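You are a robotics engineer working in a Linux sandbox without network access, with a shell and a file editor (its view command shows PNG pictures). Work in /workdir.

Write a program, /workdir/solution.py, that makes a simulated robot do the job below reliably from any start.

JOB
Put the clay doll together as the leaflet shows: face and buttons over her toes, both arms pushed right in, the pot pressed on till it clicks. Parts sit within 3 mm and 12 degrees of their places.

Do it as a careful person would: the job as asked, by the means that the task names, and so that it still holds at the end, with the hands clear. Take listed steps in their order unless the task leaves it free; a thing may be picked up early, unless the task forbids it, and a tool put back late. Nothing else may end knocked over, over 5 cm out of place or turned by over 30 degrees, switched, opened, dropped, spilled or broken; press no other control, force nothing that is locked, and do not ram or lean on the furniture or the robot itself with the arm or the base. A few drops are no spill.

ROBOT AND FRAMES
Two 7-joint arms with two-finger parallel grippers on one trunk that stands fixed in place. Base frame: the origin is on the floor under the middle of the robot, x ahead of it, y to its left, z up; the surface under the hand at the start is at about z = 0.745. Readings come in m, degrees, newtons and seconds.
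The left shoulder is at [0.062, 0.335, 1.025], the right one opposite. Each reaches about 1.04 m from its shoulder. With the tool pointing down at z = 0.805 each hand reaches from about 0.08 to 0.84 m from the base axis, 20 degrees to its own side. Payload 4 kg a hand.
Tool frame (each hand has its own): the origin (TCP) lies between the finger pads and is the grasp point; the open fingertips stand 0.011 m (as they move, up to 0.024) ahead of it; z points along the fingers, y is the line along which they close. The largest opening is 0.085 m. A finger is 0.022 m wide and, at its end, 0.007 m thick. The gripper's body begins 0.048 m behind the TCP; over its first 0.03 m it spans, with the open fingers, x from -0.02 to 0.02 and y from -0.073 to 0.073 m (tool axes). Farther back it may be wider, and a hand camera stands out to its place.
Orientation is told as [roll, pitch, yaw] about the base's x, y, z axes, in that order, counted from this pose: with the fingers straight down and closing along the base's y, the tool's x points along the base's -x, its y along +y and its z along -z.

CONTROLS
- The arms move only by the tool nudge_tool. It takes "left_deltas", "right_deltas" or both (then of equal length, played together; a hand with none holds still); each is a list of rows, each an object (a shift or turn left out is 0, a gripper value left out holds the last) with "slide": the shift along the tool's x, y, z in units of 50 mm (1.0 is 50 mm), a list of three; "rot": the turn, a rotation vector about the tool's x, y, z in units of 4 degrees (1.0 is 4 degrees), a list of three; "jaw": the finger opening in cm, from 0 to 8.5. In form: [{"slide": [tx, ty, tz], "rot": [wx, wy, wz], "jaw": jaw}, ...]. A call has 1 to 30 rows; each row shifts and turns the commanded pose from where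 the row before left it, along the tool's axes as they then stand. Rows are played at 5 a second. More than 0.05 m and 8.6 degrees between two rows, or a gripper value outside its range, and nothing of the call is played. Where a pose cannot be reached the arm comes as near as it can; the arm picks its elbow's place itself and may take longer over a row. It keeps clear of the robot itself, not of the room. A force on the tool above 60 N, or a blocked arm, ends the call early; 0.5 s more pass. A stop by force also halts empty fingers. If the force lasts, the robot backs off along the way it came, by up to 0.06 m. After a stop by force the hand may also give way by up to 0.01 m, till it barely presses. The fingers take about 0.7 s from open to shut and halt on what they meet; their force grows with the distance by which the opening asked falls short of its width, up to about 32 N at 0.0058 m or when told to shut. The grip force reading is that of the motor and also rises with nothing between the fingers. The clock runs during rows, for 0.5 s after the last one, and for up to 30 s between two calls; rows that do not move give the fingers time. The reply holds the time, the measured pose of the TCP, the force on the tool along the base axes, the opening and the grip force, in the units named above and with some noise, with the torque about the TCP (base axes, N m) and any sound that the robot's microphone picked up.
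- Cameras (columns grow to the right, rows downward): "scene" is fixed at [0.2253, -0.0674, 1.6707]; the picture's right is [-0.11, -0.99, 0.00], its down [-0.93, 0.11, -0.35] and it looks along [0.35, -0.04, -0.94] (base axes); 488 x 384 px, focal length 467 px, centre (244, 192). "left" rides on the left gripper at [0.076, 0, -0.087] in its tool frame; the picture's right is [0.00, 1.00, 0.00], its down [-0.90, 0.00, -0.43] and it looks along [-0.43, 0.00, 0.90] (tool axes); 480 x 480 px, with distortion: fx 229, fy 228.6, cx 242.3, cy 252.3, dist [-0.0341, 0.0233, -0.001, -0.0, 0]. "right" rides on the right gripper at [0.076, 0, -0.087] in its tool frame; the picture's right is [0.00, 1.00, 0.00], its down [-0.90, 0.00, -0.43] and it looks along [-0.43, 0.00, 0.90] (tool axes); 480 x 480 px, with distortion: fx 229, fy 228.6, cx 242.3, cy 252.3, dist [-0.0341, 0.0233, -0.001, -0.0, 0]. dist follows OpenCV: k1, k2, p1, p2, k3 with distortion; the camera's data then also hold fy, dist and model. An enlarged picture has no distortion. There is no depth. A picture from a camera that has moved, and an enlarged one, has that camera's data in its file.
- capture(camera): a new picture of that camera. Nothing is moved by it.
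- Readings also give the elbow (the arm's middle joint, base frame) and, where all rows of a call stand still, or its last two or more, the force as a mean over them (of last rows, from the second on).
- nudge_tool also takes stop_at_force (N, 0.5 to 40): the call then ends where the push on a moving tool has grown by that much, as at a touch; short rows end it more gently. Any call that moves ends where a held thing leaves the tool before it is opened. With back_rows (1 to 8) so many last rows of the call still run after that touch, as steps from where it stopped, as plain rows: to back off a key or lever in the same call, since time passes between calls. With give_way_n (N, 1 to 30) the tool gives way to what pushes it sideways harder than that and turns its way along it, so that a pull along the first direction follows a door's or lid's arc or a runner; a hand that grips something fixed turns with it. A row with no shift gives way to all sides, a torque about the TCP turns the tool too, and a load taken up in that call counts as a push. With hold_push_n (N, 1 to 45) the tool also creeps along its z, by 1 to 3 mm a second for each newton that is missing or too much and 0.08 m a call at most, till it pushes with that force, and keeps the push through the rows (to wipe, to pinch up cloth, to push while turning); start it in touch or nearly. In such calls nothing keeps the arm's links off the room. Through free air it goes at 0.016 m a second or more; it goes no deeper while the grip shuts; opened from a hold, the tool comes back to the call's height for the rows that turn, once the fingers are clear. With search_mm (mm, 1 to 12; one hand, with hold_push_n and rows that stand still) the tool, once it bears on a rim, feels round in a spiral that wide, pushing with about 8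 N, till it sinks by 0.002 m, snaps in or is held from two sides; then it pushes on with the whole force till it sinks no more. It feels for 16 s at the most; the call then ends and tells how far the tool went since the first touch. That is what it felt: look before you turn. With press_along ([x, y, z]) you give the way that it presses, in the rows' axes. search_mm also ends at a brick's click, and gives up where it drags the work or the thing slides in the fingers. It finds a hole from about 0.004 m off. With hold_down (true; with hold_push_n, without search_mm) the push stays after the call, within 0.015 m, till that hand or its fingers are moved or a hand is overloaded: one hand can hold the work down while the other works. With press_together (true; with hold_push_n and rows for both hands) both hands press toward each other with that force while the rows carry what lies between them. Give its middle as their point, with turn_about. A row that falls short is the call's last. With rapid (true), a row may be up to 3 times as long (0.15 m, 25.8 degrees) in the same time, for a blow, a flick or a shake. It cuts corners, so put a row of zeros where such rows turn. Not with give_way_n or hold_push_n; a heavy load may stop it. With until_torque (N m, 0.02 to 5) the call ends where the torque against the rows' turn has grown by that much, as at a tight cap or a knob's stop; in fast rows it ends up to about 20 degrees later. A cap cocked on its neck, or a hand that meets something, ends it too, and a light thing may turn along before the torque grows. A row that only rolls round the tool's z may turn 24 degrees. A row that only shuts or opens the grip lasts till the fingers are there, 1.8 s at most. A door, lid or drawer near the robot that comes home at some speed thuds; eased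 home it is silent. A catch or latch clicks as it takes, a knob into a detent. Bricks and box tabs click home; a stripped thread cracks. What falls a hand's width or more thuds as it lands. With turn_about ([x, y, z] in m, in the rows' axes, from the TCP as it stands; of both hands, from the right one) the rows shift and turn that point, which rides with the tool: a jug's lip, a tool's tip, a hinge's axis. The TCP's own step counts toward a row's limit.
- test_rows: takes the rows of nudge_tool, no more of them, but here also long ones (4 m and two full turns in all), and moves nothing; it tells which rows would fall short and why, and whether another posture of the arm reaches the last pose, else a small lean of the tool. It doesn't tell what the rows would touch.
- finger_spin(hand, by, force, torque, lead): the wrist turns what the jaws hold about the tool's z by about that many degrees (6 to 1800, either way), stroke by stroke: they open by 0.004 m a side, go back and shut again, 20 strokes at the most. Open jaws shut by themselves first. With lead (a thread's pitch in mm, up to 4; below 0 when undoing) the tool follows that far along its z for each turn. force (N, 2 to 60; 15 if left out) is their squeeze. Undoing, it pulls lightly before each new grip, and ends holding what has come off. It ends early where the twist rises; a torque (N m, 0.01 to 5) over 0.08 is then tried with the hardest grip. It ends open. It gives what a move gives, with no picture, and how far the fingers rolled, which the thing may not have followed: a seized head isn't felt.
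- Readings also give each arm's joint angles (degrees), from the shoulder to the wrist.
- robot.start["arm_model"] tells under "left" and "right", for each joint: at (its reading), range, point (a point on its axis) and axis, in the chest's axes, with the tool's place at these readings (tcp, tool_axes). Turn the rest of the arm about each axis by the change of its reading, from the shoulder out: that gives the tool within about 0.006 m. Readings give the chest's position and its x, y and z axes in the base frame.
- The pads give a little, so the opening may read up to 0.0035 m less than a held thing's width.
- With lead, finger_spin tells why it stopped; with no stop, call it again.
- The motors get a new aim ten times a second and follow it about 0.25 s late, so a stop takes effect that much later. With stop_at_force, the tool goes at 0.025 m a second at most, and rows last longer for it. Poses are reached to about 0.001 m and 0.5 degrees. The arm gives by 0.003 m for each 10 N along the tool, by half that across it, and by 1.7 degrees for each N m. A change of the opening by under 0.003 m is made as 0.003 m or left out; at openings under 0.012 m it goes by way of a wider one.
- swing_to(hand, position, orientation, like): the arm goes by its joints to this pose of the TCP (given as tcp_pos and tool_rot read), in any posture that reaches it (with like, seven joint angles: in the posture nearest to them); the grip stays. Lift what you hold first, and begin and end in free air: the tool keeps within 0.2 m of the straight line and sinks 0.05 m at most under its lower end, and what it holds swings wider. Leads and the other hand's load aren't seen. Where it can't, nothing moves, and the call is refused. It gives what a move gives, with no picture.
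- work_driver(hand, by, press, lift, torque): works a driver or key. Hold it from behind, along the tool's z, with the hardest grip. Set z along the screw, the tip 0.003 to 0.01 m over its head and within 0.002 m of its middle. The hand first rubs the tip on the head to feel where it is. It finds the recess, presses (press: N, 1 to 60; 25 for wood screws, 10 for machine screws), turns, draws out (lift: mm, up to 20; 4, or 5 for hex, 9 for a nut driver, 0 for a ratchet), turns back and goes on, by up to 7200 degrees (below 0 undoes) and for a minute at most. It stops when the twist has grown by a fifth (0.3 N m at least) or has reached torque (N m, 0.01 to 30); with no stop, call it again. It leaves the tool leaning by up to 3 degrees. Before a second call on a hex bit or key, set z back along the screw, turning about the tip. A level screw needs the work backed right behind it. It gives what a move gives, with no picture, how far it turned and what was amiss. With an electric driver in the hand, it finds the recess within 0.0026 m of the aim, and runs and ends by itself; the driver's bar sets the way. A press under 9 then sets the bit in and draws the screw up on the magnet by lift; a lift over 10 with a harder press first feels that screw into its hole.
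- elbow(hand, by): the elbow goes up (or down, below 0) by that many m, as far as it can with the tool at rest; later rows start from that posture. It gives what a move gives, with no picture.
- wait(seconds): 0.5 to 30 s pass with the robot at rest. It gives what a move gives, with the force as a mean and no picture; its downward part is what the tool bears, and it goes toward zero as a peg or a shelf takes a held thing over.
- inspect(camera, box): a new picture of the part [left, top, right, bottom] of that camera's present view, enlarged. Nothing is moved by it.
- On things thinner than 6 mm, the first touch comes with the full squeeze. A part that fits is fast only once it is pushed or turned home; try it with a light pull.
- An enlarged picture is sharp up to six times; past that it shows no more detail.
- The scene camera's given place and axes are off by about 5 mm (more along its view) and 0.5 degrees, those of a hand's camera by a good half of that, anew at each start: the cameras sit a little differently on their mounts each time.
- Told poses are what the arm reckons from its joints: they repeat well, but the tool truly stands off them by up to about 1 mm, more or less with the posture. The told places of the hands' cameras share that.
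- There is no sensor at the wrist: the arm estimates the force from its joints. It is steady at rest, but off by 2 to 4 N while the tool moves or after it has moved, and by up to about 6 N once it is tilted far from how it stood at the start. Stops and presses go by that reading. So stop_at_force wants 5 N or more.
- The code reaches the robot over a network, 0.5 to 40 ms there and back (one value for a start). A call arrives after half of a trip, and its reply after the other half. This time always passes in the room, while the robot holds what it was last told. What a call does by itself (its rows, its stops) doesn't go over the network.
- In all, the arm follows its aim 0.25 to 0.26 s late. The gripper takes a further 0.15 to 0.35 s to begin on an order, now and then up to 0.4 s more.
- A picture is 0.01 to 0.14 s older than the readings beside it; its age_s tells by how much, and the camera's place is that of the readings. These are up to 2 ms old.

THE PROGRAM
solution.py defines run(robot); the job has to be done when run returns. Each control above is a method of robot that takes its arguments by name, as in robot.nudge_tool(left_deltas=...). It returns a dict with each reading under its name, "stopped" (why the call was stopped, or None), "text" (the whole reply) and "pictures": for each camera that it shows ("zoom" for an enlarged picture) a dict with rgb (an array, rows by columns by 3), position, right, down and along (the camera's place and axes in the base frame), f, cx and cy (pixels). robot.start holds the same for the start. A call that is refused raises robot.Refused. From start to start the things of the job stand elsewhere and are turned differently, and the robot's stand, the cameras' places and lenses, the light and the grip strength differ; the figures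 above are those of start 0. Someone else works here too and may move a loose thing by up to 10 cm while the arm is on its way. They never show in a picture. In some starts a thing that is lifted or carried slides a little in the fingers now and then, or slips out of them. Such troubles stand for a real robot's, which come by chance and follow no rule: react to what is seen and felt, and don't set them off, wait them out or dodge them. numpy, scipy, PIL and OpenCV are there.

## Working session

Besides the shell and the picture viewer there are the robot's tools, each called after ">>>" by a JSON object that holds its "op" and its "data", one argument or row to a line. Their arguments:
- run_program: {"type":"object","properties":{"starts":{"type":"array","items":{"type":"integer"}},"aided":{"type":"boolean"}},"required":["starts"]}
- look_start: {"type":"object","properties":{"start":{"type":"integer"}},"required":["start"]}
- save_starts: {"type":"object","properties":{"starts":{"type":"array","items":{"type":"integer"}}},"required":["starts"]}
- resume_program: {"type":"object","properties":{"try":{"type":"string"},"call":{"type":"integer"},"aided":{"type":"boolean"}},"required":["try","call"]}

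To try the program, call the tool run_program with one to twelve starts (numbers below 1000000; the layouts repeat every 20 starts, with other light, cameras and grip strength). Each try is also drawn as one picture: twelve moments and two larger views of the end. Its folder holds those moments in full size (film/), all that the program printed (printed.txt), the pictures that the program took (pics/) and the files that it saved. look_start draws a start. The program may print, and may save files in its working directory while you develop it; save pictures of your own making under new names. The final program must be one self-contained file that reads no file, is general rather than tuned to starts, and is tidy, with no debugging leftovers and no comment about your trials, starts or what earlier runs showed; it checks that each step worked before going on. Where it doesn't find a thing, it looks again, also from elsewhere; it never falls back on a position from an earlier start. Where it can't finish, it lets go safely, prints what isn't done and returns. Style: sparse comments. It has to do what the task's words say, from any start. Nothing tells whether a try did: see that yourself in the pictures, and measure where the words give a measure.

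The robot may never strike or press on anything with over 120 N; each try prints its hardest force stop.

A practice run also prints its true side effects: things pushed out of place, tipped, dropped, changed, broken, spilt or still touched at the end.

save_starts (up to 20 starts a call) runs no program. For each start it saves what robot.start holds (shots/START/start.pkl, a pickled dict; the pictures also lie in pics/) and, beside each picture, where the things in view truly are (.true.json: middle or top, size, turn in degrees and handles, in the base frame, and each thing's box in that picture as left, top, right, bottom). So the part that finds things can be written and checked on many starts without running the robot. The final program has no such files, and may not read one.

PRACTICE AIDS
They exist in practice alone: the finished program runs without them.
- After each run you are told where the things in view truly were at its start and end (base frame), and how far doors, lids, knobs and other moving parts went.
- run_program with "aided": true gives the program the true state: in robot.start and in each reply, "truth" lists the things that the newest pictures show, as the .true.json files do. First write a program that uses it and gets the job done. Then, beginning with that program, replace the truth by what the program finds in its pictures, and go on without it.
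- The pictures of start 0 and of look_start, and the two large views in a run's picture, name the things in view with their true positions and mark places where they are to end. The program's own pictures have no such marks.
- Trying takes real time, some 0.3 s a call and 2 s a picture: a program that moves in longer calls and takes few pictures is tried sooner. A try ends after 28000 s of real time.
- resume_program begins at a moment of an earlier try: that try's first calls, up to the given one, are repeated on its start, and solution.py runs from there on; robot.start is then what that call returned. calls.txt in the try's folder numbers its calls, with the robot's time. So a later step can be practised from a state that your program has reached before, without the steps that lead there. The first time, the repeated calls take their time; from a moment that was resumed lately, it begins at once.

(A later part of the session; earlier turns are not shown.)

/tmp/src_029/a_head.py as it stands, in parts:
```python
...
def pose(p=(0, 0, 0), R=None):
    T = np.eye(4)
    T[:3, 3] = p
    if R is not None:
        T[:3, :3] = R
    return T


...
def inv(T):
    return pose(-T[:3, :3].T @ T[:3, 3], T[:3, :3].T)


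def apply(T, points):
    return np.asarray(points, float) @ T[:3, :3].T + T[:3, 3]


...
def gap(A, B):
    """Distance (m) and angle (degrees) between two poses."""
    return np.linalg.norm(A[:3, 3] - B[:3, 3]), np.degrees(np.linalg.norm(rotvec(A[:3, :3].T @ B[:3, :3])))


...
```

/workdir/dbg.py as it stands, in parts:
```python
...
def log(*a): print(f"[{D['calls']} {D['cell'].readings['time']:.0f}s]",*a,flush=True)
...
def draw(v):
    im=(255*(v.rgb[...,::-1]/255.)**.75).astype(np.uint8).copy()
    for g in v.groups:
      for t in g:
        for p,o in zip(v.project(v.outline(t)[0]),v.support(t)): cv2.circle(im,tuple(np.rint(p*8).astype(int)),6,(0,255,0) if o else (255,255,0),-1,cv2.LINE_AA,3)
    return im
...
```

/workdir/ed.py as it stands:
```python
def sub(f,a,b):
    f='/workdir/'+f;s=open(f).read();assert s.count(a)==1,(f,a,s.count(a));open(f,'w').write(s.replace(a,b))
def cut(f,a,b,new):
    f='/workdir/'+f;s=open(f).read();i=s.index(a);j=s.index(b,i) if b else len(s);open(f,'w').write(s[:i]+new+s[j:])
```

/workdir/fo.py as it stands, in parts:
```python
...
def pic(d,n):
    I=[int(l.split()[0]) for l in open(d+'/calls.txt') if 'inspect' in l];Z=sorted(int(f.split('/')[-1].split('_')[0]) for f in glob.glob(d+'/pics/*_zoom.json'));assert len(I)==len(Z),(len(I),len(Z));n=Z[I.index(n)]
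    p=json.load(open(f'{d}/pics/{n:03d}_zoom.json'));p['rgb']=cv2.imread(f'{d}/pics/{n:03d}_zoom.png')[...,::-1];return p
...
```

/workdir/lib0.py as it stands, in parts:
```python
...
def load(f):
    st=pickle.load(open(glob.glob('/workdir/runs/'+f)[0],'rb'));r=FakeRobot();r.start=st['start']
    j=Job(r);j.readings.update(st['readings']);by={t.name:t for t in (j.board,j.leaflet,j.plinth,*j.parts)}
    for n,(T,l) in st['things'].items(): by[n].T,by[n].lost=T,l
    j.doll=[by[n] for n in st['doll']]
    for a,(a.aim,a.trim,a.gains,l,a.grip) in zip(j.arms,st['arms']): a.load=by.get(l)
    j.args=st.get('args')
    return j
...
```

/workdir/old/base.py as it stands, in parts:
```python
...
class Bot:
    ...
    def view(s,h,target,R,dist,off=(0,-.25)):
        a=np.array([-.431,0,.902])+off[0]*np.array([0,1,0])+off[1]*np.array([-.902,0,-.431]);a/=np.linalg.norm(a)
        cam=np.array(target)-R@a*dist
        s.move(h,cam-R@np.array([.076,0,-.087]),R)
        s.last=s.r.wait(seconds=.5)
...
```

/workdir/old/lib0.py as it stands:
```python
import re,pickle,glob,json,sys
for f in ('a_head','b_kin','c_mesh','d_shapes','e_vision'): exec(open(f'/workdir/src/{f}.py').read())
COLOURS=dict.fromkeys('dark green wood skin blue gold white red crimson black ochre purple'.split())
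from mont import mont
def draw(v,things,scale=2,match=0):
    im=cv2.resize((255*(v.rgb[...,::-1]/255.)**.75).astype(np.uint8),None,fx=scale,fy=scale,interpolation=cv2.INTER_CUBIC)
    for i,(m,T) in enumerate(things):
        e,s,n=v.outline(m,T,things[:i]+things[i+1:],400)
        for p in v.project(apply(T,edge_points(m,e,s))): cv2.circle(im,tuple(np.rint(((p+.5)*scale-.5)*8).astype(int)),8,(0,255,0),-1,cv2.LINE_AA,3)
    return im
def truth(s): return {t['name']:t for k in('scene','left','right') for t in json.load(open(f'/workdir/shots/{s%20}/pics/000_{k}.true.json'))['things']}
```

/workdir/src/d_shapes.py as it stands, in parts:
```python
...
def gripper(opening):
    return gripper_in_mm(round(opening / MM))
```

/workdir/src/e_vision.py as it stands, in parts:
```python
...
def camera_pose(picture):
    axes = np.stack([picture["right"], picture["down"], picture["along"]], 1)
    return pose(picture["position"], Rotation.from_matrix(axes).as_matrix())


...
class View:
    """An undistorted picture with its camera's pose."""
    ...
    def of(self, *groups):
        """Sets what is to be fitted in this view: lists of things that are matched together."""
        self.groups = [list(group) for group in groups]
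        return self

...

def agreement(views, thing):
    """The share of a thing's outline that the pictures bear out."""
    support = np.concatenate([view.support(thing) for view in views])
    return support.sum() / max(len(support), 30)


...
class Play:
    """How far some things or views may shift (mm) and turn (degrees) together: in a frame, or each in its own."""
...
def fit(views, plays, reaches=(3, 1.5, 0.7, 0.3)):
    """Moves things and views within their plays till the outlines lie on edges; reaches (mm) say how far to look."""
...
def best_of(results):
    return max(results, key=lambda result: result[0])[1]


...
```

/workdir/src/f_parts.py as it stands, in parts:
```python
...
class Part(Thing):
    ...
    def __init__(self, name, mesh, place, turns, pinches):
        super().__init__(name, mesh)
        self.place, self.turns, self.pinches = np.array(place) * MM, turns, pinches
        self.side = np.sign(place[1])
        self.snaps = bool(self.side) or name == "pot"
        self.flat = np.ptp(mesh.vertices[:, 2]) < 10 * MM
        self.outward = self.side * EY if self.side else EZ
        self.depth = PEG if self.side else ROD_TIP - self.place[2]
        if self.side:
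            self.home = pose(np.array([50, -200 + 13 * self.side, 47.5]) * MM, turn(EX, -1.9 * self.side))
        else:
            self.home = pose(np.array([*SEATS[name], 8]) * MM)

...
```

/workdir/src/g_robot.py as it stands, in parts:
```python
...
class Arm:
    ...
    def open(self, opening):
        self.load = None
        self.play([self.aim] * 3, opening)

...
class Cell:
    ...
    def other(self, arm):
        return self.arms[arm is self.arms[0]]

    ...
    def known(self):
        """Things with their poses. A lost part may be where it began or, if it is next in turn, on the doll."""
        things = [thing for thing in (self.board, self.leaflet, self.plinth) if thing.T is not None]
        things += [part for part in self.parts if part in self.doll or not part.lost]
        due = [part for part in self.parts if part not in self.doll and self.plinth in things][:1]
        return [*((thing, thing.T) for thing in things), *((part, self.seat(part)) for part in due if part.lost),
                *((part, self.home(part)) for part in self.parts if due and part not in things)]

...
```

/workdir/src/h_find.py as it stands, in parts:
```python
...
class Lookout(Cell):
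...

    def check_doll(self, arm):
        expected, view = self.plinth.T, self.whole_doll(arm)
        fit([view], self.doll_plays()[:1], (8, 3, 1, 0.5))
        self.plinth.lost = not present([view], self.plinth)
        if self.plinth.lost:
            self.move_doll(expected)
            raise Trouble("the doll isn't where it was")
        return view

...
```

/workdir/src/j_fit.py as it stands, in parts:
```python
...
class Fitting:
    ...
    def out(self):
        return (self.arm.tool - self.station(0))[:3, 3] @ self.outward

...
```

```bash
cd /workdir; ./tb 036_start61 16 30 1 | cut -c1-230
```

```text
[841 1229s] present 0.83 0.77 raised arm [577.54 -17.61 848.84] [-0.28 2.12 -2.67] d[-1.17 -0.42 -0.13] yaw -1.0 tilt 4
[841 1229s] SEAT raised arm True [0.06 1.33 2.82]
[842 1232s] travel right [511.31 -60.38 893.85] az 0 tilt 45 cam -0.7 [26. 34. -32. 122. 100. 50. 45.] [2. -1. 2. -0. -1. -2. 0.] [0.]
[843 1232s] present 0.68 0.88 plinth [578.76 -34. 754.41] [-0.04 -0.01 -0.35] d[-0.24 1.05 -0.59] yaw -1.0 tilt 0
[844 1232s] present 0.90 0.72 lowered arm [577.98 -50.99 848.21] [1.34 -0.43 -1.65] d[0.25 1.93 1.43] yaw -2.0 tilt 3
[844 1232s] SEAT lowered arm True [0.23 0.26 1.51]
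[845 1238s] travel right [450. -306.05 1040.] az 75 tilt 20 cam 0.3 [-37. 13. -30. 99. -14. 68. 88.] [1. -0. 2. 0. -1. -0. 1.] [0.]
[845 1238s] GRASP pot right az 126 tilt 25 axis [0.87 0.5 0.] centre in tool [0.61 0. 12.28]
[847 1264s] travel right [591.98 -50.66 962.32] az 126 tilt 25 cam 0.4 [3. 54. -37. 49. 5. 87. 97.] [1. -1. 3. 0. -2. -0. 1.] [0.]
[848 1264s] present 0.91 0.85 pot [578.52 -34.61 907.35] [0.4 0.29 5.17] d[-0.41 0.3 -0.16] yaw 69.0 tilt 0
[850 1266s] present 0.90 0.77 pot [578.65 -34.62 907.57] [0.41 0.27 5.08] d[-0.28 0.29 0.07] yaw 69.0 tilt 0
[855 1272s] shut 0.0292 [-1.3 -1.2 0.5]
[858 1275s] present 0.92 0.82 pot [579.07 -34.31 930.12] [-0.26 -0.25 4.51] d[0.02 0.74 0.62] yaw 69.0 tilt 0
[859 1279s] travel right [450. -306.05 1040.] az 75 tilt 20 cam 0.3 [-38. 13. -32. 99. -14. 68. 87.] [2. -1. 3. 0. -1. -0. 1.] [0.]
[862 1289s] travel left [538.84 34.35 935.5] az -60 tilt 65 cam -0.9 [-14. 41. -33. 126. -127. 38. -1.] [5. -2. 8. 0. 3. 5. -5.] [0.04]
[863 1289s] ABSENT 0.01 0.00 plinth [573.8 -36.44 757.3] [-0.04 -0.01 -2.94] d[124.79 270.61 -106.7] yaw -51.0 tilt 4
[863 1289s] TROUBLE in carry_out : the doll isn't where it was
[865 1298s] travel left [450. 270. 1040.] az -75 tilt 20 cam 0.3 [-27. 11. -24. 100. -16. 67. 84.] [-5. 1. -7. -0. 2. -1. -2.] [0.]
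[865 1298s] >>> FIND_DOLL
[869 1305s] travel left [368.01 -118.73 898.47] az -45 tilt 25 cam -0.4 [31. 34. -41. 106. 57. 35. 118.] [4. -2. 7. 0. -6. -4. 4.] [0.03]
[872 1305s] ABSENT 0.04 0.05 plinth [415.2 -210.77 754.24] [0.02 -0.03 -120.07] d[-33.81 96.28 -109.76] yaw -51.0 tilt 4
[872 1305s] TROUBLE in find_doll : the doll isn't where it was
[873 1320s] travel left [450. 270. 1040.] az -75 tilt 20 cam 0.3 [-28. 11. -26. 100. -16. 66. 84.] [-4. 1. -6. -0. 2. -0. -1.] [0.]
[873 1320s] >>> FIND_DOLL
[877 1326s] travel left [465.51 -172.77 871.97] az -105 tilt 65 cam 0.9 [-2. 70. -53. 87. -32. 31. 113.] [0. -0. 1. 0. -1. 0. 1.] [0.]
[880 1326s] ABSENT 0.02 0.02 plinth [418.78 -311.61 755.35] [0.04 -0. -169.72] d[-30.23 -5.56 -108.65] yaw -51.0 tilt 3
[880 1326s] TROUBLE in find_doll : the doll isn't where it was
[881 1341s] travel left [450. 270. 1040.] az -75 tilt 20 cam 0.3 [-31. 12. -29. 100. -15. 66. 83.] [-2. 0. -2. 0. 1. -0. -0.] [0.]
[881 1341s] >>> FIND_DOLL
[886 1349s] travel left [376.61 -210.09 898.35] az -45 tilt 25 cam -0.4 [39. 43. -41. 90. 57. 44. 120.] [4. -2. 7. -0. -6. -3. 4.] [0.71]
[889 1349s] ABSENT 0.00 0.04 plinth [422.93 -257.5 750.92] [0.02 -0.03 -108.58] d[-27.08 47.55 -113.08] yaw -51.0 tilt 3
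[889 1349s] TROUBLE in find_doll : the doll isn't where it was
[891 1365s] travel left [450. 270. 1040.] az -75 tilt 20 cam 0.3 [-30. 12. -29. 100. -15. 66. 83.] [-2. 0. -3. 0. 0. -0. -0.] [0.]
[891 1365s] >>> FIND_DOLL
[895 1371s] travel left [472.51 -163.24 872.09] az -105 tilt 65 cam 0.9 [-3. 71. -53. 87. -31. 32. 113.] [0. -1. 1. 0. -2. 0. 2.] [0.]
[898 1371s] ABSENT 0.02 0.02 plinth [421.02 -296.63 751.2] [0.04 -0.01 -154.57] d[-28.99 8.42 -112.8] yaw -51.0 tilt 2
[898 1371s] TROUBLE in find_doll : the doll isn't where it was
[899 1384s] travel left [450. 270. 1040.] az -75 tilt 20 cam 0.3 [-31. 12. -29. 100. -15. 66. 83.] [-2. 0. -2. 0. 1. -0. -1.] [0.]
[899 1384s] >>> FIND_DOLL
[903 1391s] travel left [469.59 -162.72 870.76] az -105 tilt 65 cam 0.9 [-3. 71. -53. 87. -31. 32. 113.] [1. -1. 1. 0. -2. 0. 2.] [0.]
[906 1391s] ABSENT 0.06 0.03 plinth [430.27 -299.44 749.15] [0.04 -0.01 -152.78] d[-19.73 5.61 -114.85] yaw -51.0 tilt 2
[906 1391s] TROUBLE in find_doll : the doll isn't where it was
[907 1404s] travel left [450. 270. 1040.] az -75 tilt 20 cam 0.3 [-31. 12. -30. 100. -15. 66. 83.] [-1. -0. -2. 0. 1. -0. -1.] [0.]
[907 1404s] >>> FIND_DOLL
[911 1411s] travel left [472.89 -164.8 869.26] az -105 tilt 65 cam 0.9 [-2. 70. -52. 86. -33. 33. 114.] [-0. -0. -0. 0. -0. -0. 0.] [0.]
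[914 1411s] ABSENT 0.04 0.04 plinth [426.29 -302.63 748.96] [0.03 -0.01 -147.23] d[-23.72 1.42 -115.04] yaw -51.0 tilt 2
[914 1411s] TROUBLE in find_doll : the doll isn't where it was
```

```bash
cd /workdir && ./lg 036_start61 520 841 'travel|REL|present .* (raised|lowered) arm|plinth' | grep -vE 'gain.*\] t[0-9]+ y-?[0-9]+$' | grep -E 'pot|snap|SEAT|Trying|TROUBLE|out [0-9-]\.[0-9] .*\] $' | cut -c1-170; echo; for d in runs/03[2-6]_start*; do grep -h 'SEAT pot' $d/log.txt | sed -E 's/.*\[ *([-0-9.]+).*/\1/' | tr '\n' ' '; echo -n '| '; done; echo;  ./lg 036_start61 720 841 'travel' | grep -vE 'gain' | cut -c1-150; ./lg 036_start61 720 841 | grep gain | awk 'NR%4==0' | cut -c1-170
```

```text
[520 754s] out 1.9 push 0.6 miss [-0. -0.1 -0.] 0.3 F [0.8 0.9 1.3] 
[521 754s] out 1.9 push 1.6 miss [-0. -0.1 -0.] 0.3 F [0.8 0.8 2.3] 
[522 755s] out 1.8 push 3.3 miss [0.1 -0. 0.] 0.3 F [0.4 0.8 4.] 
[523 756s] out 1.7 push 4.6 miss [0.3 0.2 0.] 0.3 F [0.4 0.5 5.3] 
[524 756s] out 1.7 push 5.8 miss [0.3 0.3 0.] 0.3 F [1. 0.3 6.5] 
[525 757s] ! nudge_tool {'heard': 'snap'}
[525 757s] out 0.5 push 5.7 miss [0.5 -0. 0.] 0.3 F [0.5 -0.4 6.4] 
[526 758s] out 0.5 push 7.1 miss [0.5 -0. 0.] 0.3 F [0.5 -0.2 7.8] 
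[527 759s] out 0.5 push 2.5 miss [0.5 -0.1 0.] 0.3 F [1.2 0.5 3.2] 
[534 778s] present 0.81 0.58 pot [578.64 -33.77 905.69] [-0.1 -0.42 -0.49] d[0.55 1.25 -1.81] yaw 69.0 tilt 0
[534 778s] SEAT pot True [0.05 0.07 0.44]
[534 778s] === SAVED pot
[624 924s] SEAT raised arm False [6.75 0.76 2.44]
[716 1057s] SEAT lowered arm False [4.46 0.71 1.82]
[773 1129s] present 0.85 0.52 pot [578.53 -34.26 906.97] [0.27 -0.71 -0.87] d[0.38 1.68 -0.53] yaw 68.0 tilt 0
[773 1129s] SEAT pot True [0.05 0.15 0.74]
[776 1131s] SEAT raised arm False [0.37 2.32 3.83]
[779 1134s] SEAT lowered arm True [0.47 0.46 1.68]
Trying again: not right home: raised arm.
[780 1140s] === SAVED pot
Trying again: the doll isn't where it was.
[791 1155s] === SAVED pot
[838 1226s] present 0.84 0.52 pot [580.17 -34.15 907.06] [0.37 0.37 5.22] d[1.26 0.78 -0.44] yaw 69.0 tilt 0
[838 1226s] SEAT pot False [-0.18 2.06 5.17]
[841 1229s] SEAT raised arm True [0.06 1.33 2.82]

0.02 -0. | 0. -0.02 | -0. -0.01 | 0.02 0.03 | -0.02 -0.02 | -0.01 | -0.01 -0.01 | -0. | 0. 0.19 | -0.02 -0.01 | -0.04 -0.04 | 0. | -0.02 0.07 | -0. -0.02 | 0. -0.04 | -0.01 -0. | 0. | -0.01 -0. | 0. 0.01 | 0.01 -0. | -0.01 1.17 | | | | 0.01 | -0.03 -0.02 | 0.05 0.05 -0.18 | -0. -0.01 | -0. -0.01 | 0. 0.02 | 0.02 0.01 | 
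[772 1129s] present 0.61 0.90 plinth [578.43 -34.3 754.63] [0. -0.02 -0.92] d[0.41 1.7 -0.37] yaw -1.0 tilt 0
[773 1129s] present 0.85 0.52 pot [578.53 -34.26 906.97] [0.27 -0.71 -0.87] d[0.38 1.68 -0.53] yaw 68.0 tilt 0
[773 1129s] SEAT pot True [0.05 0.15 0.74]
[775 1131s] present 0.54 0.88 plinth [578.24 -34.05 754.72] [-0. -0.01 -0.43] d[0.22 1.95 -0.28] yaw -1.0 tilt 0
[776 1131s] present 0.85 0.73 raised arm [576.35 -17.48 849.4] [0.82 3.62 -2.48] d[-1.69 0.17 0.5] yaw -2.0 tilt 3
[776 1131s] SEAT raised arm False [0.37 2.32 3.83]
[778 1134s] present 0.65 0.89 plinth [578.68 -34.21 754.75] [-0. -0.01 -1.22] d[0.66 1.8 -0.25] yaw -1.0 tilt 0
[779 1134s] present 0.88 0.75 lowered arm [577.37 -51.47 848.45] [1.35 -0.67 -2.82] d[0.62 1.59 1.65] yaw -3.0 tilt 3
[779 1134s] SEAT lowered arm True [0.47 0.46 1.68]
[780 1140s] === SAVED pot
[784 1149s] >>> FIND_DOLL
[791 1155s] present 0.65 0.83 plinth [577.87 -34.36 755.02] [-0.01 -0.01 -0.95] d[-0.15 1.65 0.02] yaw -1.0 tilt 0
[791 1155s] === SAVED pot
[837 1226s] present 0.59 0.86 plinth [578.17 -33.87 754.94] [-0.02 -0.01 0.08] d[-0.85 1.16 -0.06] yaw -1.0 tilt 0
[838 1226s] present 0.84 0.52 pot [580.17 -34.15 907.06] [0.37 0.37 5.22] d[1.26 0.78 -0.44] yaw 69.0 tilt 0
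[838 1226s] SEAT pot False [-0.18 2.06 5.17]
[840 1229s] present 0.62 0.91 plinth [578.74 -33.9 754.66] [-0.03 -0.01 0.17] d[-0.27 1.14 -0.34] yaw -1.0 tilt 0
[841 1229s] present 0.83 0.77 raised arm [577.54 -17.61 848.84] [-0.28 2.12 -2.67] d[-1.17 -0.42 -0.13] yaw -1.0 tilt 4
[841 1229s] SEAT raised arm True [0.06 1.33 2.82]
[737 1088s] gain 1.5 push 8.5 [0.5 -0.6 1.] [0.8 0.9 -0.1] 8.2 0.0 t0 y-1 [2. 29. 34.] t3 y-2 [-9. -25. -9.] t3 y-1
[741 1091s] gain 1.7 push 12.3 [0.6 -0.9 0.8] [0.6 0.8 -0.2] 8.2 0.0 t0 y-1 [2. 29. 34.] t3 y-2 [-9. -25. -9.] t3 y-1
[745 1094s] gain 4.0 push 16.2 [0.6 -2. -0.3] [0.7 1.9 -0.3] 8.2 0.0 t0 y-1 [3. 29. 33.] t2 y-2 [-8. -24. -9.] t3 y-1
[749 1097s] gain 9.2 push 18.2 [-0.4 -5. -0.9] [0.4 4.1 0.1] 8.2 0.0 t0 y-1 [2. 27. 33.] t2 y-1 [-8. -22. -9.] t2 y-1
[753 1100s] gain 13.5 push 20.0 [-0.8 -8.2 -0.6] [0.6 5.2 0.1] 8.2 0.0 t0 y0 [2. 23. 34.] t3 y-1 [-8. -22. -9.] t3 y-2
[757 1102s] gain 13.5 push 22.8 [-0.3 -7.3 -0.2] [1.2 6.2 0.1] 8.2 0.0 t0 y0 [2. 23. 34.] t3 y-1 [-7. -22. -8.] t3 y-2
Trying again: not right home: raised arm.
[809 1190s] gain 2.4 push 1.0 [0.2 -0.9 1.2] [0.4 1.5 0.] 8.2 0.0 t0 y0 [2. 23. 33.] t3 y0 [-7. -22. -9.] t3 y-1
[813 1193s] gain 3.0 push 8.3 [0.6 -0.5 0.8] [0.7 2.5 0.4] 8.2 0.0 t1 y0 [2. 24. 33.] t4 y0 [-7. -22. -8.] t2 y-2
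[817 1196s] gain 4.4 push 16.5 [0.9 -1.6 -0.5] [1.1 2.8 0.1] 8.2 0.0 t1 y0 [2. 24. 33.] t3 y-1 [-8. -22. -9.] t2 y-1
[821 1198s] gain 4.6 push 22.8 [0.7 -1.3 -0.7] [1.2 3.2 0.1] 8.2 0.0 t0 y1 [1. 23. 33.] t3 y-1 [-8. -23. -9.] t2 y-2
[825 1201s] gain 4.6 push 28.8 [0.6 -0.9 -0.3] [1.2 3.6 0.] 8.2 0.0 t0 y1 [1. 24. 33.] t3 y-1 [-8. -22. -9.] t3 y-2
```

```bash
cd /workdir && grep -nE 'TROUBLE|SAVED|>>>|!' runs/036_start36/log.txt | cut -c1-110 | head -50; grep trim runs/036_start36/log.txt; grep -B3 'SEAT pot' runs/034_start53/log.txt | cut -c1-170
```

```text
22:[55 81s] >>> FIND
29:[65 98s] >>> FIND
37:[74 118s] === SAVED survey
89:[147 226s] === SAVED skirt
135:[215 324s] === SAVED belt
181:[282 421s] === SAVED bodice
233:[354 523s] === SAVED necklace
240:[370 558s] >>> HAND_OVER
282:[445 680s] === SAVED head
318:[498 759s] === SAVED pad
351:[551 832s]   ! nudge_tool {'heard': 'snap'}
360:[560 851s] === SAVED pot
387:[621 958s] TROUBLE in brace : the doll isn't where it was
392:[628 974s] >>> FIND_DOLL
413:[668 1032s] TROUBLE in brace : the doll isn't where it was
418:[675 1049s] >>> FIND_DOLL
422:[684 1062s] >>> HAND_OVER
433:[705 1111s] >>> HAND_OVER
475:[786 1244s] === SAVED raised arm
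498:[843 1328s] TROUBLE in brace : the doll isn't where it was
503:[851 1346s] >>> FIND_DOLL
523:[890 1408s] TROUBLE in brace : the doll isn't where it was
528:[899 1428s] >>> FIND_DOLL
532:[908 1444s] >>> HAND_OVER
539:[919 1480s] TROUBLE in grasp : the lowered arm isn't where it was
544:[926 1500s] >>> HAND_OVER
550:[936 1526s] TROUBLE in grasp : the lowered arm isn't where it was
555:[942 1543s] >>> HAND_OVER
565:[963 1583s] >>> HAND_OVER
592:[1017 1677s] TROUBLE in brace : the doll isn't where it was
597:[1026 1697s] >>> FIND_DOLL
618:[1066 1761s] TROUBLE in brace : the doll isn't where it was
623:[1075 1781s] >>> FIND_DOLL
627:[1084 1796s] >>> HAND_OVER
638:[1105 1844s] >>> HAND_OVER
665:[1159 1945s] TROUBLE in brace : the doll isn't where it was
670:[1168 1965s] >>> FIND_DOLL
673:[1176 1975s] TROUBLE in find_doll : the doll isn't where it was
676:[1178 1991s] >>> FIND_DOLL
679:[1185 1998s] TROUBLE in find_doll : the doll isn't where it was
682:[1186 2014s] >>> FIND_DOLL
685:[1193 2021s] TROUBLE in find_doll : the doll isn't where it was
687:[1194 2034s]   ! nudge_tool {'heard': 'thud, thud'}
689:[1194 2034s] >>> PUT_DOWN
[10 29s] trim left [-0.5   1.94 -0.99] [ 0. -0. -0.] [0.82 0.81 0.84 0.84 0.84 0.76]
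[16 37s] trim right [-2.99 -5.03 -4.44] [-0.  0.  0.] [0.84 0.82 0.7  0.65 0.83 0.82]
[55 81s] trim left [-0.49  1.38 -0.82] [-0.32 -0.    0.02]
[55 81s] trim right [-3.25 -5.19 -4.4 ] [-0.08  0.2   0.21]
[531 766s]   travel left [408.48 -82.53 978.23] az -30 tilt 35 cam -0.6 [ 34.  21. -33. 109.  58.  35. 104.] [-1.  0. -1. -0.  0.  0.  0.] [0.09]
[532 766s] present 0.84 0.94 plinth [479.01 -34.86 754.63] [0.02 0.01 0.32] TRUE d[ 1.03 -0.89 -0.37] yaw 0.0 tilt 0
[533 766s] present 0.88 0.79 pot [479.   -34.92 906.91] [0.05 0.24 0.22] TRUE d[ 1.05 -0.93 -0.59] yaw -89.0 tilt 0
[533 766s] SEAT pot True [-0.01  0.04  0.25]
--
[756 1099s]   travel right [431.06 -48.93 986.47] az 15 tilt 35 cam -0.6 [  8.  15. -49. 119.  61.  38.  95.] [ 7. -2.  9.  0. -4. -3.  4.] [0.04]
[757 1099s] present 0.63 0.91 plinth [481.5  -34.72 754.41] [ 0.    0.01 -0.52] TRUE d[ 1.51  0.28 -0.59] yaw 1.0 tilt 0
[758 1099s] present 0.89 0.81 pot [481.6  -35.13 907.89] [ 0.25  0.27 -0.47] TRUE d[ 1.66 -0.18  0.38] yaw -88.0 tilt 0
[758 1099s] SEAT pot True [1.17 0.41 0.36]
```

```bash
cd /workdir && ./lg 036_start36 1140 1195 | cut -c1-250; ./lg 036_start36 615 628 | cut -c1-220;  ./lg 036_start61 780 785 | cut -c1-220
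```

```text
[1144 1918s] present 0.73 0.70 lowered arm [475.38 -165.11 847.83] [-0.01 1.35 1.04] d[0.47 1.18 1.37] yaw 1.0 tilt 1
[1144 1918s] present 0.71 0.70 lowered arm [475.36 -165.16 847.97] [-0.15 1.54 0.8] d[0.39 1.14 1.54] yaw 1.0 tilt 1
[1144 1918s] REL [0.4 -13.91 -0.49] [-0.16 1.32 -0.31] doll 1.2 d[-0.35 0.03 -0.13] yaw 1.0 tilt 0
[1148 1925s] out 13.3 push -0.0 miss [-0.6 -0. -0.4] 0.4 F [-0.4 0. -1.2] bod [0.94 0.77 0.28] t0 rel [-8. -36. -9.] H [-0.2 0. -0.3] tilt 1 yaw 0 w 13.6 by 1
[1149 1926s] out 12.8 push -0.3 miss [0. 0. 0.8] 0.5 F [0. 0.3 -2.4] bod [0.94 0.77 0.28] t0 rel [-7. -36. -8.] H [-0.2 0.1 -0.3] tilt 1 yaw 0 w 13.6 by 1
[1150 1926s] out 11.3 push -0.7 miss [0.3 0. -0.2] 0.4 F [-0.8 0.7 -1.1] bod [0.94 0.77 0.28] t0 rel [-7. -34. -9.] H [-0.2 0. -0.3] tilt 1 yaw 0 w 13.6 by 1
[1151 1927s] out 10.3 push -0.5 miss [-0.3 -0. -0.2] 0.4 F [-1.2 0.5 -1.4] bod [0.94 0.77 0.28] t0 rel [-8. -33. -9.] H [-0.1 -0.2 -0.3] tilt 1 yaw 0 w 13.6 by 1
[1152 1928s] out 9.7 push -0.0 miss [-0.1 -0. -0.] 0.4 F [-1.3 0. -0.3] bod [0.94 0.77 0.28] t0 rel [-8. -33. -9.] H [-0.1 -0.1 -0.3] tilt 1 yaw 0 w 13.6 by 1
[1153 1929s] out 8.9 push 0.8 miss [0.1 0. 0.5] 0.4 F [-1.5 -0.9 0.4] bod [0.94 1.77 0.28] t0 rel [-8. -33. -8.] H [-0.1 -0.1 -0.1] tilt 1 yaw 0 w 13.6 by 2
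[1158 1945s] travel left [473.39 -82.21 857.03] az -89 tilt 72 cam -1.0 [-21. 80. -62. 109. -73. 12. -17.] [19. -19. 35. 1. -22. 35. 6.] [0.]
[1159 1945s] TROUBLE in brace : the doll isn't where it was
[1162 1948s] BACKED OUT True
Trying again: the doll isn't where it was.
[1166 1959s] travel left [450. 270. 1040.] az -75 tilt 20 cam 0.3 [-60. 26. -76. 99. 8. 65. 60.] [27. -14. 45. 1. -23. 1. 23.] [0.]
[1168 1965s] travel right [450. -407.14 1040.] az 75 tilt 20 cam 0.3 [-46. 16. -26. 94. -13. 74. 100.] [1. -0. 2. -0. -1. 0. 1.] [0.]
[1168 1965s] >>> FIND_DOLL
[1173 1975s] travel left [600.6 -195.13 926.53] az -75 tilt 45 cam -0.7 [32. 47. -2. 74. -54. 34. -98.] [-6. 1. -12. -0. 14. -5. -8.] [0.01]
[1176 1975s] ABSENT 0.14 0.17 plinth [644.54 -257.32 752.76] [-0. -0.07 -107.84] d[186.58 117.78 -160.24] yaw -16.0 tilt 22
[1176 1975s] TROUBLE in find_doll : the doll isn't where it was
Trying again: the doll isn't where it was.
[1178 1991s] travel left [450. 270. 1040.] az -75 tilt 20 cam 0.3 [-32. 12. -31. 100. -15. 66. 83.] [-0. -0. -0. 0. 0. -0. -0.] [0.]
[1178 1991s] >>> FIND_DOLL
[1182 1998s] travel left [613.4 -198.23 871.73] az -90 tilt 65 cam 0.9 [3. 74. -50. 68. -31. 30. 103.] [6. -6. 17. 1. -26. 8. 15.] [0.]
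[1185 1998s] ABSENT 0.08 0.04 plinth [599.61 -291.4 750.12] [-0.01 -0.07 -103.65] d[140.64 83.69 -162.88] yaw -15.0 tilt 22
[1185 1998s] TROUBLE in find_doll : the doll isn't where it was
Trying again: the doll isn't where it was.
[1186 2014s] travel left [450. 270. 1040.] az -75 tilt 20 cam 0.3 [-32. 12. -30. 100. -15. 66. 83.] [-1. 0. -2. -0. 1. 0. -1.] [0.]
[1186 2014s] >>> FIND_DOLL
[1190 2021s] travel left [616.81 -196.37 870.8] az -90 tilt 65 cam 0.9 [3. 74. -49. 68. -34. 31. 105.] [6. -5. 16. 0. -23. 7. 12.] [0.]
[1193 2021s] ABSENT 0.04 0.06 plinth [601.02 -289.87 749.64] [-0.01 -0.07 -98.89] d[143.05 85.22 -163.36] yaw -15.0 tilt 22
[1193 2021s] TROUBLE in find_doll : the doll isn't where it was
Not done: lowered arm (the doll isn't where it was).
[1194 2034s] ! nudge_tool {'heard': 'thud, thud'}
[1194 2034s] travel left [450. 270. 1040.] az -75 tilt 20 cam 0.3 [-30. 11. -28. 100. -16. 66. 84.] [-3. 0. -4. -0. 1. -0. -1.] [0.]
[1194 2034s] >>> PUT_DOWN
[1195 2040s] travel right [481.71 -147.6 822.83] az 90 tilt 45 cam 0.7 [-31. 53. -40. 110. -28. 30. 119.] [-0. -0. -0. -0. 0. 1. -0.] [0.]
[615 939s] out 8.8 push 2.4 miss [0.1 0. 0.1] 0.2 F [2.3 3.6 -0.4] bod [-2.69 -1.57 -5.45] t1 rel [-2. 33. 34.] H [-1.1 -1.1 0.] tilt 1 yaw -2 w 8.0 by -2
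[620 958s] travel right [480.45 -181.94 866.7] az 92 tilt 72 cam -1.0 [-24. 57. -8. 104. -61. 74. -21.] [-10. 3. -16. -0. 9. -10. -7.] [0.]
[621 958s] TROUBLE in brace : the doll isn't where it was
[624 961s] BACKED OUT True
Trying again: the doll isn't where it was.
[627 970s] travel right [450. -407.14 1040.] az 75 tilt 20 cam 0.3 [-47. 17. -26. 94. -13. 74. 100.] [2. -0. 3. -0. -1. 0. 1.] [0.]
[628 974s] travel left [450. 270. 1040.] az -75 tilt 20 cam 0.3 [-31. 12. -29. 100. -15. 66. 83.] [-2. -0. -2. -0. 0. -0. -1.] [0.]
[628 974s] >>> FIND_DOLL
[780 1140s] travel right [450. -306.05 1040.] az 75 tilt 20 cam 0.3 [-49. 15. -46. 99. -10. 67. 83.] [13. -3. 17. -0. -5. 2. 5.] [0.]
[780 1140s] === SAVED pot
[782 1145s] travel left [580.23 51.63 868.92] az -92 tilt 77 cam 1.0 [-29. 77. -51. 86. -36. 48. 128.] [3. -3. 7. -0. -8. 4. 6.] [0.17]
Trying again: the doll isn't where it was.
[784 1149s] travel left [450. 270. 1040.] az -75 tilt 20 cam 0.3 [-32. 12. -30. 100. -15. 66. 83.] [-1. 0. -1. -0. 0. -0. -0.] [0.]
[784 1149s] >>> FIND_DOLL
```

```bash
cd /workdir && cat > t1.py <<'E'
exec(open('fo.py').read())
d='runs/036_start36';ims=[]
for s,c in ((621,624),(668,671),(843,846),(890,893),(1017,1020),(1066,1069),(1159,1162)):
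    j=load(f'036_start36/state_{s}.pkl');a=next(x for x in j.arms if x.load);q=pic(d,c);cam=a.camera;now=camera_pose(q)@a.trim
    tool=camera_pose(q)@inv(a.mount);a.load.T=tool@inv(a.grip)
    v=View(q,now,a.gains,j.known()+[(gripper(a.opening),tool)]).of(j.doll);R=[]
    for v.T in (now,cam):
        fit([v],[Play([v],2,0)],(4,2,1,.5));R.append((np.array([agreement([v],t) for t in j.doll]),round(gap(v.T,cam)[0]*1000,1)))
        if s in(1159,1066): ims.append(draw(v))
    print(s,a.name,*[(round(r[0].sum(),2),r[1]) for r in R],R[0][0],R[1][0])
cv2.imwrite('/tmp/a.png',np.vstack([np.hstack(ims[:2]),np.hstack(ims[2:])]))
E
./py t1.py
```

```text
Traceback (most recent call last):
  File "/workdir/t1.py", line 4, in <module>
    j=load(f'036_start36/state_{s}.pkl');a=next(x for x in j.arms if x.load);q=pic(d,c);cam=a.camera;now=camera_pose(q)@a.trim
                                                                               ~~~^^^^^
  File "<string>", line 4, in pic
ValueError: 624 is not in list
```

View /tmp/a.png

```text
The path /tmp/a.png does not exist. Please provide a valid path.
```

```bash
cd /workdir && sed -i 's/q=pic(d,c)/q=pic(d,c-1)/' t1.py && ./py t1.py
```

```text
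621 left (np.float64(5.0), np.float64(12.7)) (np.float64(1.91), np.float64(9.2)) [0.43 0.58 0.64 0.6  0.7  0.7  0.72 0.62] [0.22 0.34 0.2  0.28 0.16 0.3  0.14 0.27]
668 left (np.float64(4.53), np.float64(13.4)) (np.float64(1.23), np.float64(2.4)) [0.51 0.73 0.53 0.62 0.59 0.66 0.31 0.57] [0.12 0.08 0.06 0.37 0.06 0.16 0.15 0.22]
843 right (np.float64(4.01), np.float64(13.2)) (np.float64(1.39), np.float64(6.6)) [0.79 0.59 0.42 0.65 0.   0.35 0.38 0.83 0.  ] [0.31 0.2  0.11 0.21 0.   0.23 0.23 0.1  0.  ]
890 right (np.float64(4.94), np.float64(14.2)) (np.float64(1.07), np.float64(4.9)) [0.79 0.58 0.41 0.64 0.   0.66 0.92 0.93 0.  ] [0.29 0.12 0.13 0.08 0.   0.16 0.18 0.11 0.  ]
1017 right (np.float64(3.54), np.float64(12.8)) (np.float64(0.82), np.float64(3.9)) [0.81 0.79 0.   0.   0.   0.52 0.   0.95 0.47] [0.3  0.   0.   0.   0.   0.3  0.   0.16 0.07]
1066 right (np.float64(3.33), np.float64(14.1)) (np.float64(0.55), np.float64(3.0)) [0.73 0.68 0.   0.   0.   0.39 0.   0.97 0.55] [0.24 0.   0.   0.   0.   0.13 0.   0.14 0.04]
1159 right (np.float64(2.13), np.float64(11.8)) (np.float64(3.04), np.float64(1.5)) [0.4  0.47 0.42 0.2  0.06 0.21 0.24 0.12 0.  ] [0.37 0.16 0.31 0.32 0.37 0.58 0.55 0.37 0.  ]
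```

View /tmp/a.png

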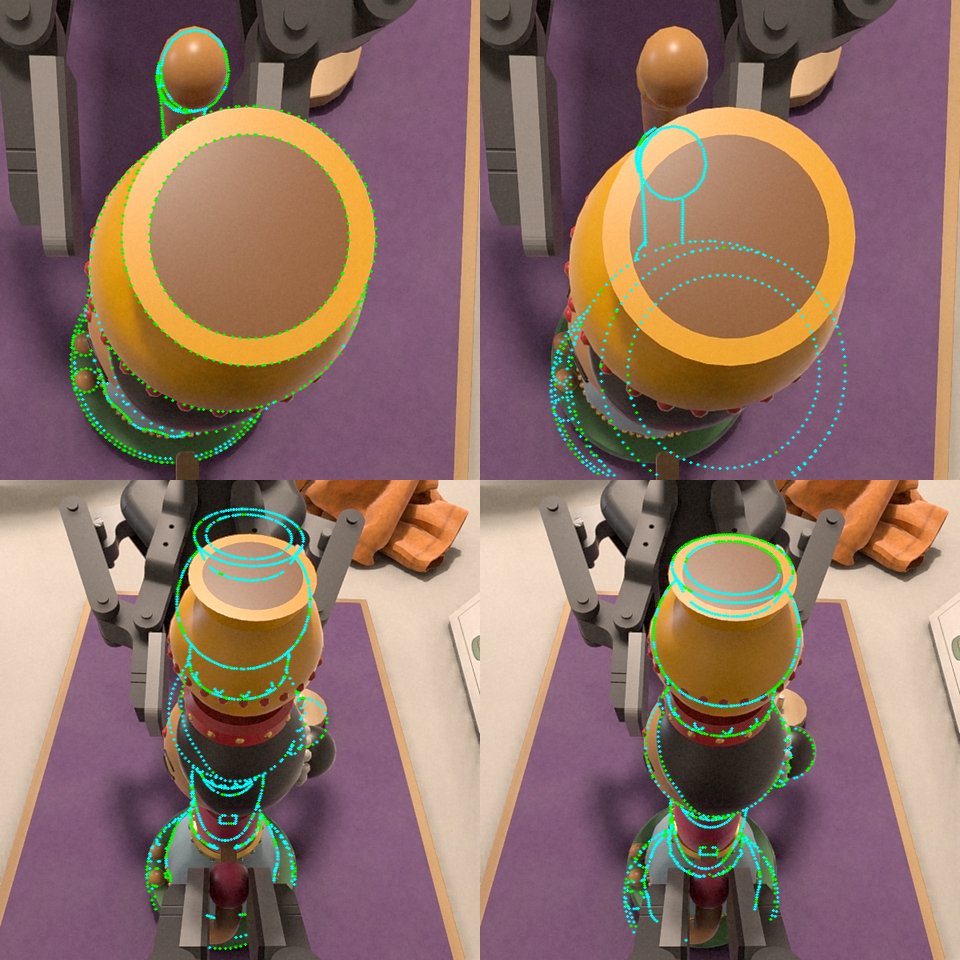

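```bash
cd /workdir && cat > e1.py <<'E'
from ed import *
v,f,g,h,i,j=('src/'+x+'.py' for x in 'e_vision f_parts g_robot h_find i_take j_fit'.split())
sub(v,'''def agreement(views, thing):
    """The share of a thing's outline that the pictures bear out."""
    support = np.concatenate([view.support(thing) for view in views])''','''def agreement(views, *things):
    """The share of the things' outlines that the pictures bear out."""
    support = np.concatenate([view.support(thing) for view in views for thing in things])''')
sub(f,'''        self.snaps = bool(self.side) or name == "pot"
''','''        self.snaps, self.fast = bool(self.side) or name == "pot", False
''')
sub(h,'''    def check_doll(self, arm):''','''    def doll_shift(self, view):
        """How far from her known place a view shows the doll; None if it doesn't show her."""
        told, results = view.T, []
        for reaches in ((4, 2, 1, 0.5), (10, 4, 2, 1, 0.5), (14, 6, 4, 2, 1, 0.5)):
            view.T = told
            fit([view], [Play([view], reaches[0] / 2.5, 0)], reaches)
            fit([view], [Play([view], 0.5, 0.5, pose(self.bodice.centre))], (1, 0.5))
            results.append((agreement([view], *self.doll) - reaches[0] / 300, told @ inv(view.T)))
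        if max(score for score, _ in results) > 0.35:
            return apply(best_of(results), self.bodice.centre) - self.bodice.centre

    def check_doll(self, arm):''')
E
python3 e1.py; cat > t1.py <<'E'
exec(open('fo.py').read())
def ev(j,a,q,tag):
    tool=camera_pose(q)@inv(a.mount)
    if a.load: a.load.T=tool@inv(a.grip)
    o=j.other(a);v=View(q,camera_pose(q)@a.trim,a.gains,j.known()+[(gripper(a.opening),tool),(gripper(o.opening),o.tool)]).of(j.doll)
    global best_of
    s=j.doll_shift(v);print(tag,a.name,None if s is None else s*1000,np.array(SC[-3:]))
SC=[];ag=agreement
def agreement(*a): SC.append(ag(*a));return SC[-1]
d='runs/036_start36'
for s in (621,668,843,890,1017,1066,1159):
    j=load(f'036_start36/state_{s}.pkl');a=next(x for x in j.arms if x.load)
    ev(j,j.other(a),pic(d,s),f'{s} brace');ev(j,a,pic(d,s+2),f'{s}    back')
for d in sorted(glob.glob('runs/03[46]_start*')):
    L=open(d+'/log.txt').read();I=[int(l.split()[0]) for l in open(d+'/calls.txt') if 'inspect' in l]
    for s in re.findall(r"\[(\d+) \d+s\] === SAVED lowered",L)[:1]+['780']*d.endswith('61'):
        j=load(f'{d[5:]}/state_{s}.pkl')
        for a,c,w in zip(j.arms[:1+(s!='780')],[c for c in I if c>int(s)],(.02,0)):
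            j.readings[a.name+'_opening']=w;ev(j,a,pic(d,c),d[5:])
E
./py t1.py
```

```text
621 brace right [-4.76 -2.93 -6.37] [0.22 0.76 0.76]
621    back left [ 0.14 -1.04 -0.12] [0.73 0.74 0.75]
668 brace right [-4.91 -3.85 -6.51] [0.24 0.79 0.79]
668    back left [ 0.16 -0.86 -0.42] [0.74 0.74 0.74]
843 brace left [5.43 1.39 6.94] [0.28 0.7  0.69]
843    back right [0.08 0.87 0.16] [0.69 0.69 0.7 ]
890 brace left [7.27 2.21 7.8 ] [0.15 0.64 0.64]
890    back right [0.34 1.09 0.49] [0.8  0.79 0.79]
1017 brace left [6.85 2.85 7.66] [0.24 0.74 0.73]
1017    back right [-0.44  0.26 -0.11] [0.74 0.74 0.75]
1066 brace left [6.21 3.38 7.19] [0.22 0.74 0.74]
1066    back right [-0.28  1.16  0.16] [0.75 0.75 0.75]
1159 brace left [6.93 2.1  7.01] [0.21 0.68 0.6 ]
1159    back right None [0.23 0.36 0.31]
034_start16 left [-1.23  0.07 -1.06] [0.61 0.62 0.62]
034_start16 right [-1.76  0.97 -1.08] [0.68 0.67 0.69]
034_start34 left [-0.43 -0.53 -0.58] [0.62 0.62 0.62]
034_start34 right [-0.64  0.19  0.27] [0.73 0.71 0.72]
034_start45 left [-0.07 -0.11 -0.31] [0.62 0.62 0.62]
034_start45 right [-0.65 -0.48 -1.56] [0.7  0.68 0.7 ]
034_start49 left [-0.07  1.21 -0.76] [0.53 0.53 0.53]
034_start49 right [-1.59  0.3  -1.8 ] [0.66 0.66 0.65]
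034_start51 left [-0.88 -1.    0.97] [0.67 0.67 0.68]
034_start51 right [-0.21 -0.97 -1.01] [0.74 0.75 0.75]
034_start53 left [ 0.11  0.38 -0.15] [0.68 0.68 0.68]
034_start53 right [-0.9   0.21 -0.76] [0.74 0.74 0.74]
036_start60 left [-0.61 -0.7  -0.47] [0.59 0.59 0.59]
036_start60 right [ 0.33 -1.   -0.12] [0.68 0.68 0.67]
036_start61 left [1.93 0.32 2.78] [0.61 0.59 0.59]
036_start61 right [ 0.04 -0.64  0.44] [0.73 0.72 0.71]
036_start61 left [ 2.1  -0.06  0.3 ] [0.5  0.48 0.5 ]
036_start62 left [-0.27  0.59 -1.24] [0.69 0.7  0.69]
036_start62 right [-0.67 -0.09 -0.81] [0.73 0.74 0.74]
036_start63 left [-0.51 -0.31  0.19] [0.61 0.6  0.61]
036_start63 right [-0.13  0.04 -0.34] [0.75 0.75 0.75]
036_start67 left [0.07 0.81 0.22] [0.62 0.62 0.61]
036_start67 right [-0.59  0.56 -0.44] [0.71 0.7  0.7 ]
036_start70 left [0.3  0.62 0.81] [0.68 0.68 0.67]
036_start70 right [ 0.24  1.31 -1.07] [0.72 0.72 0.68]
```

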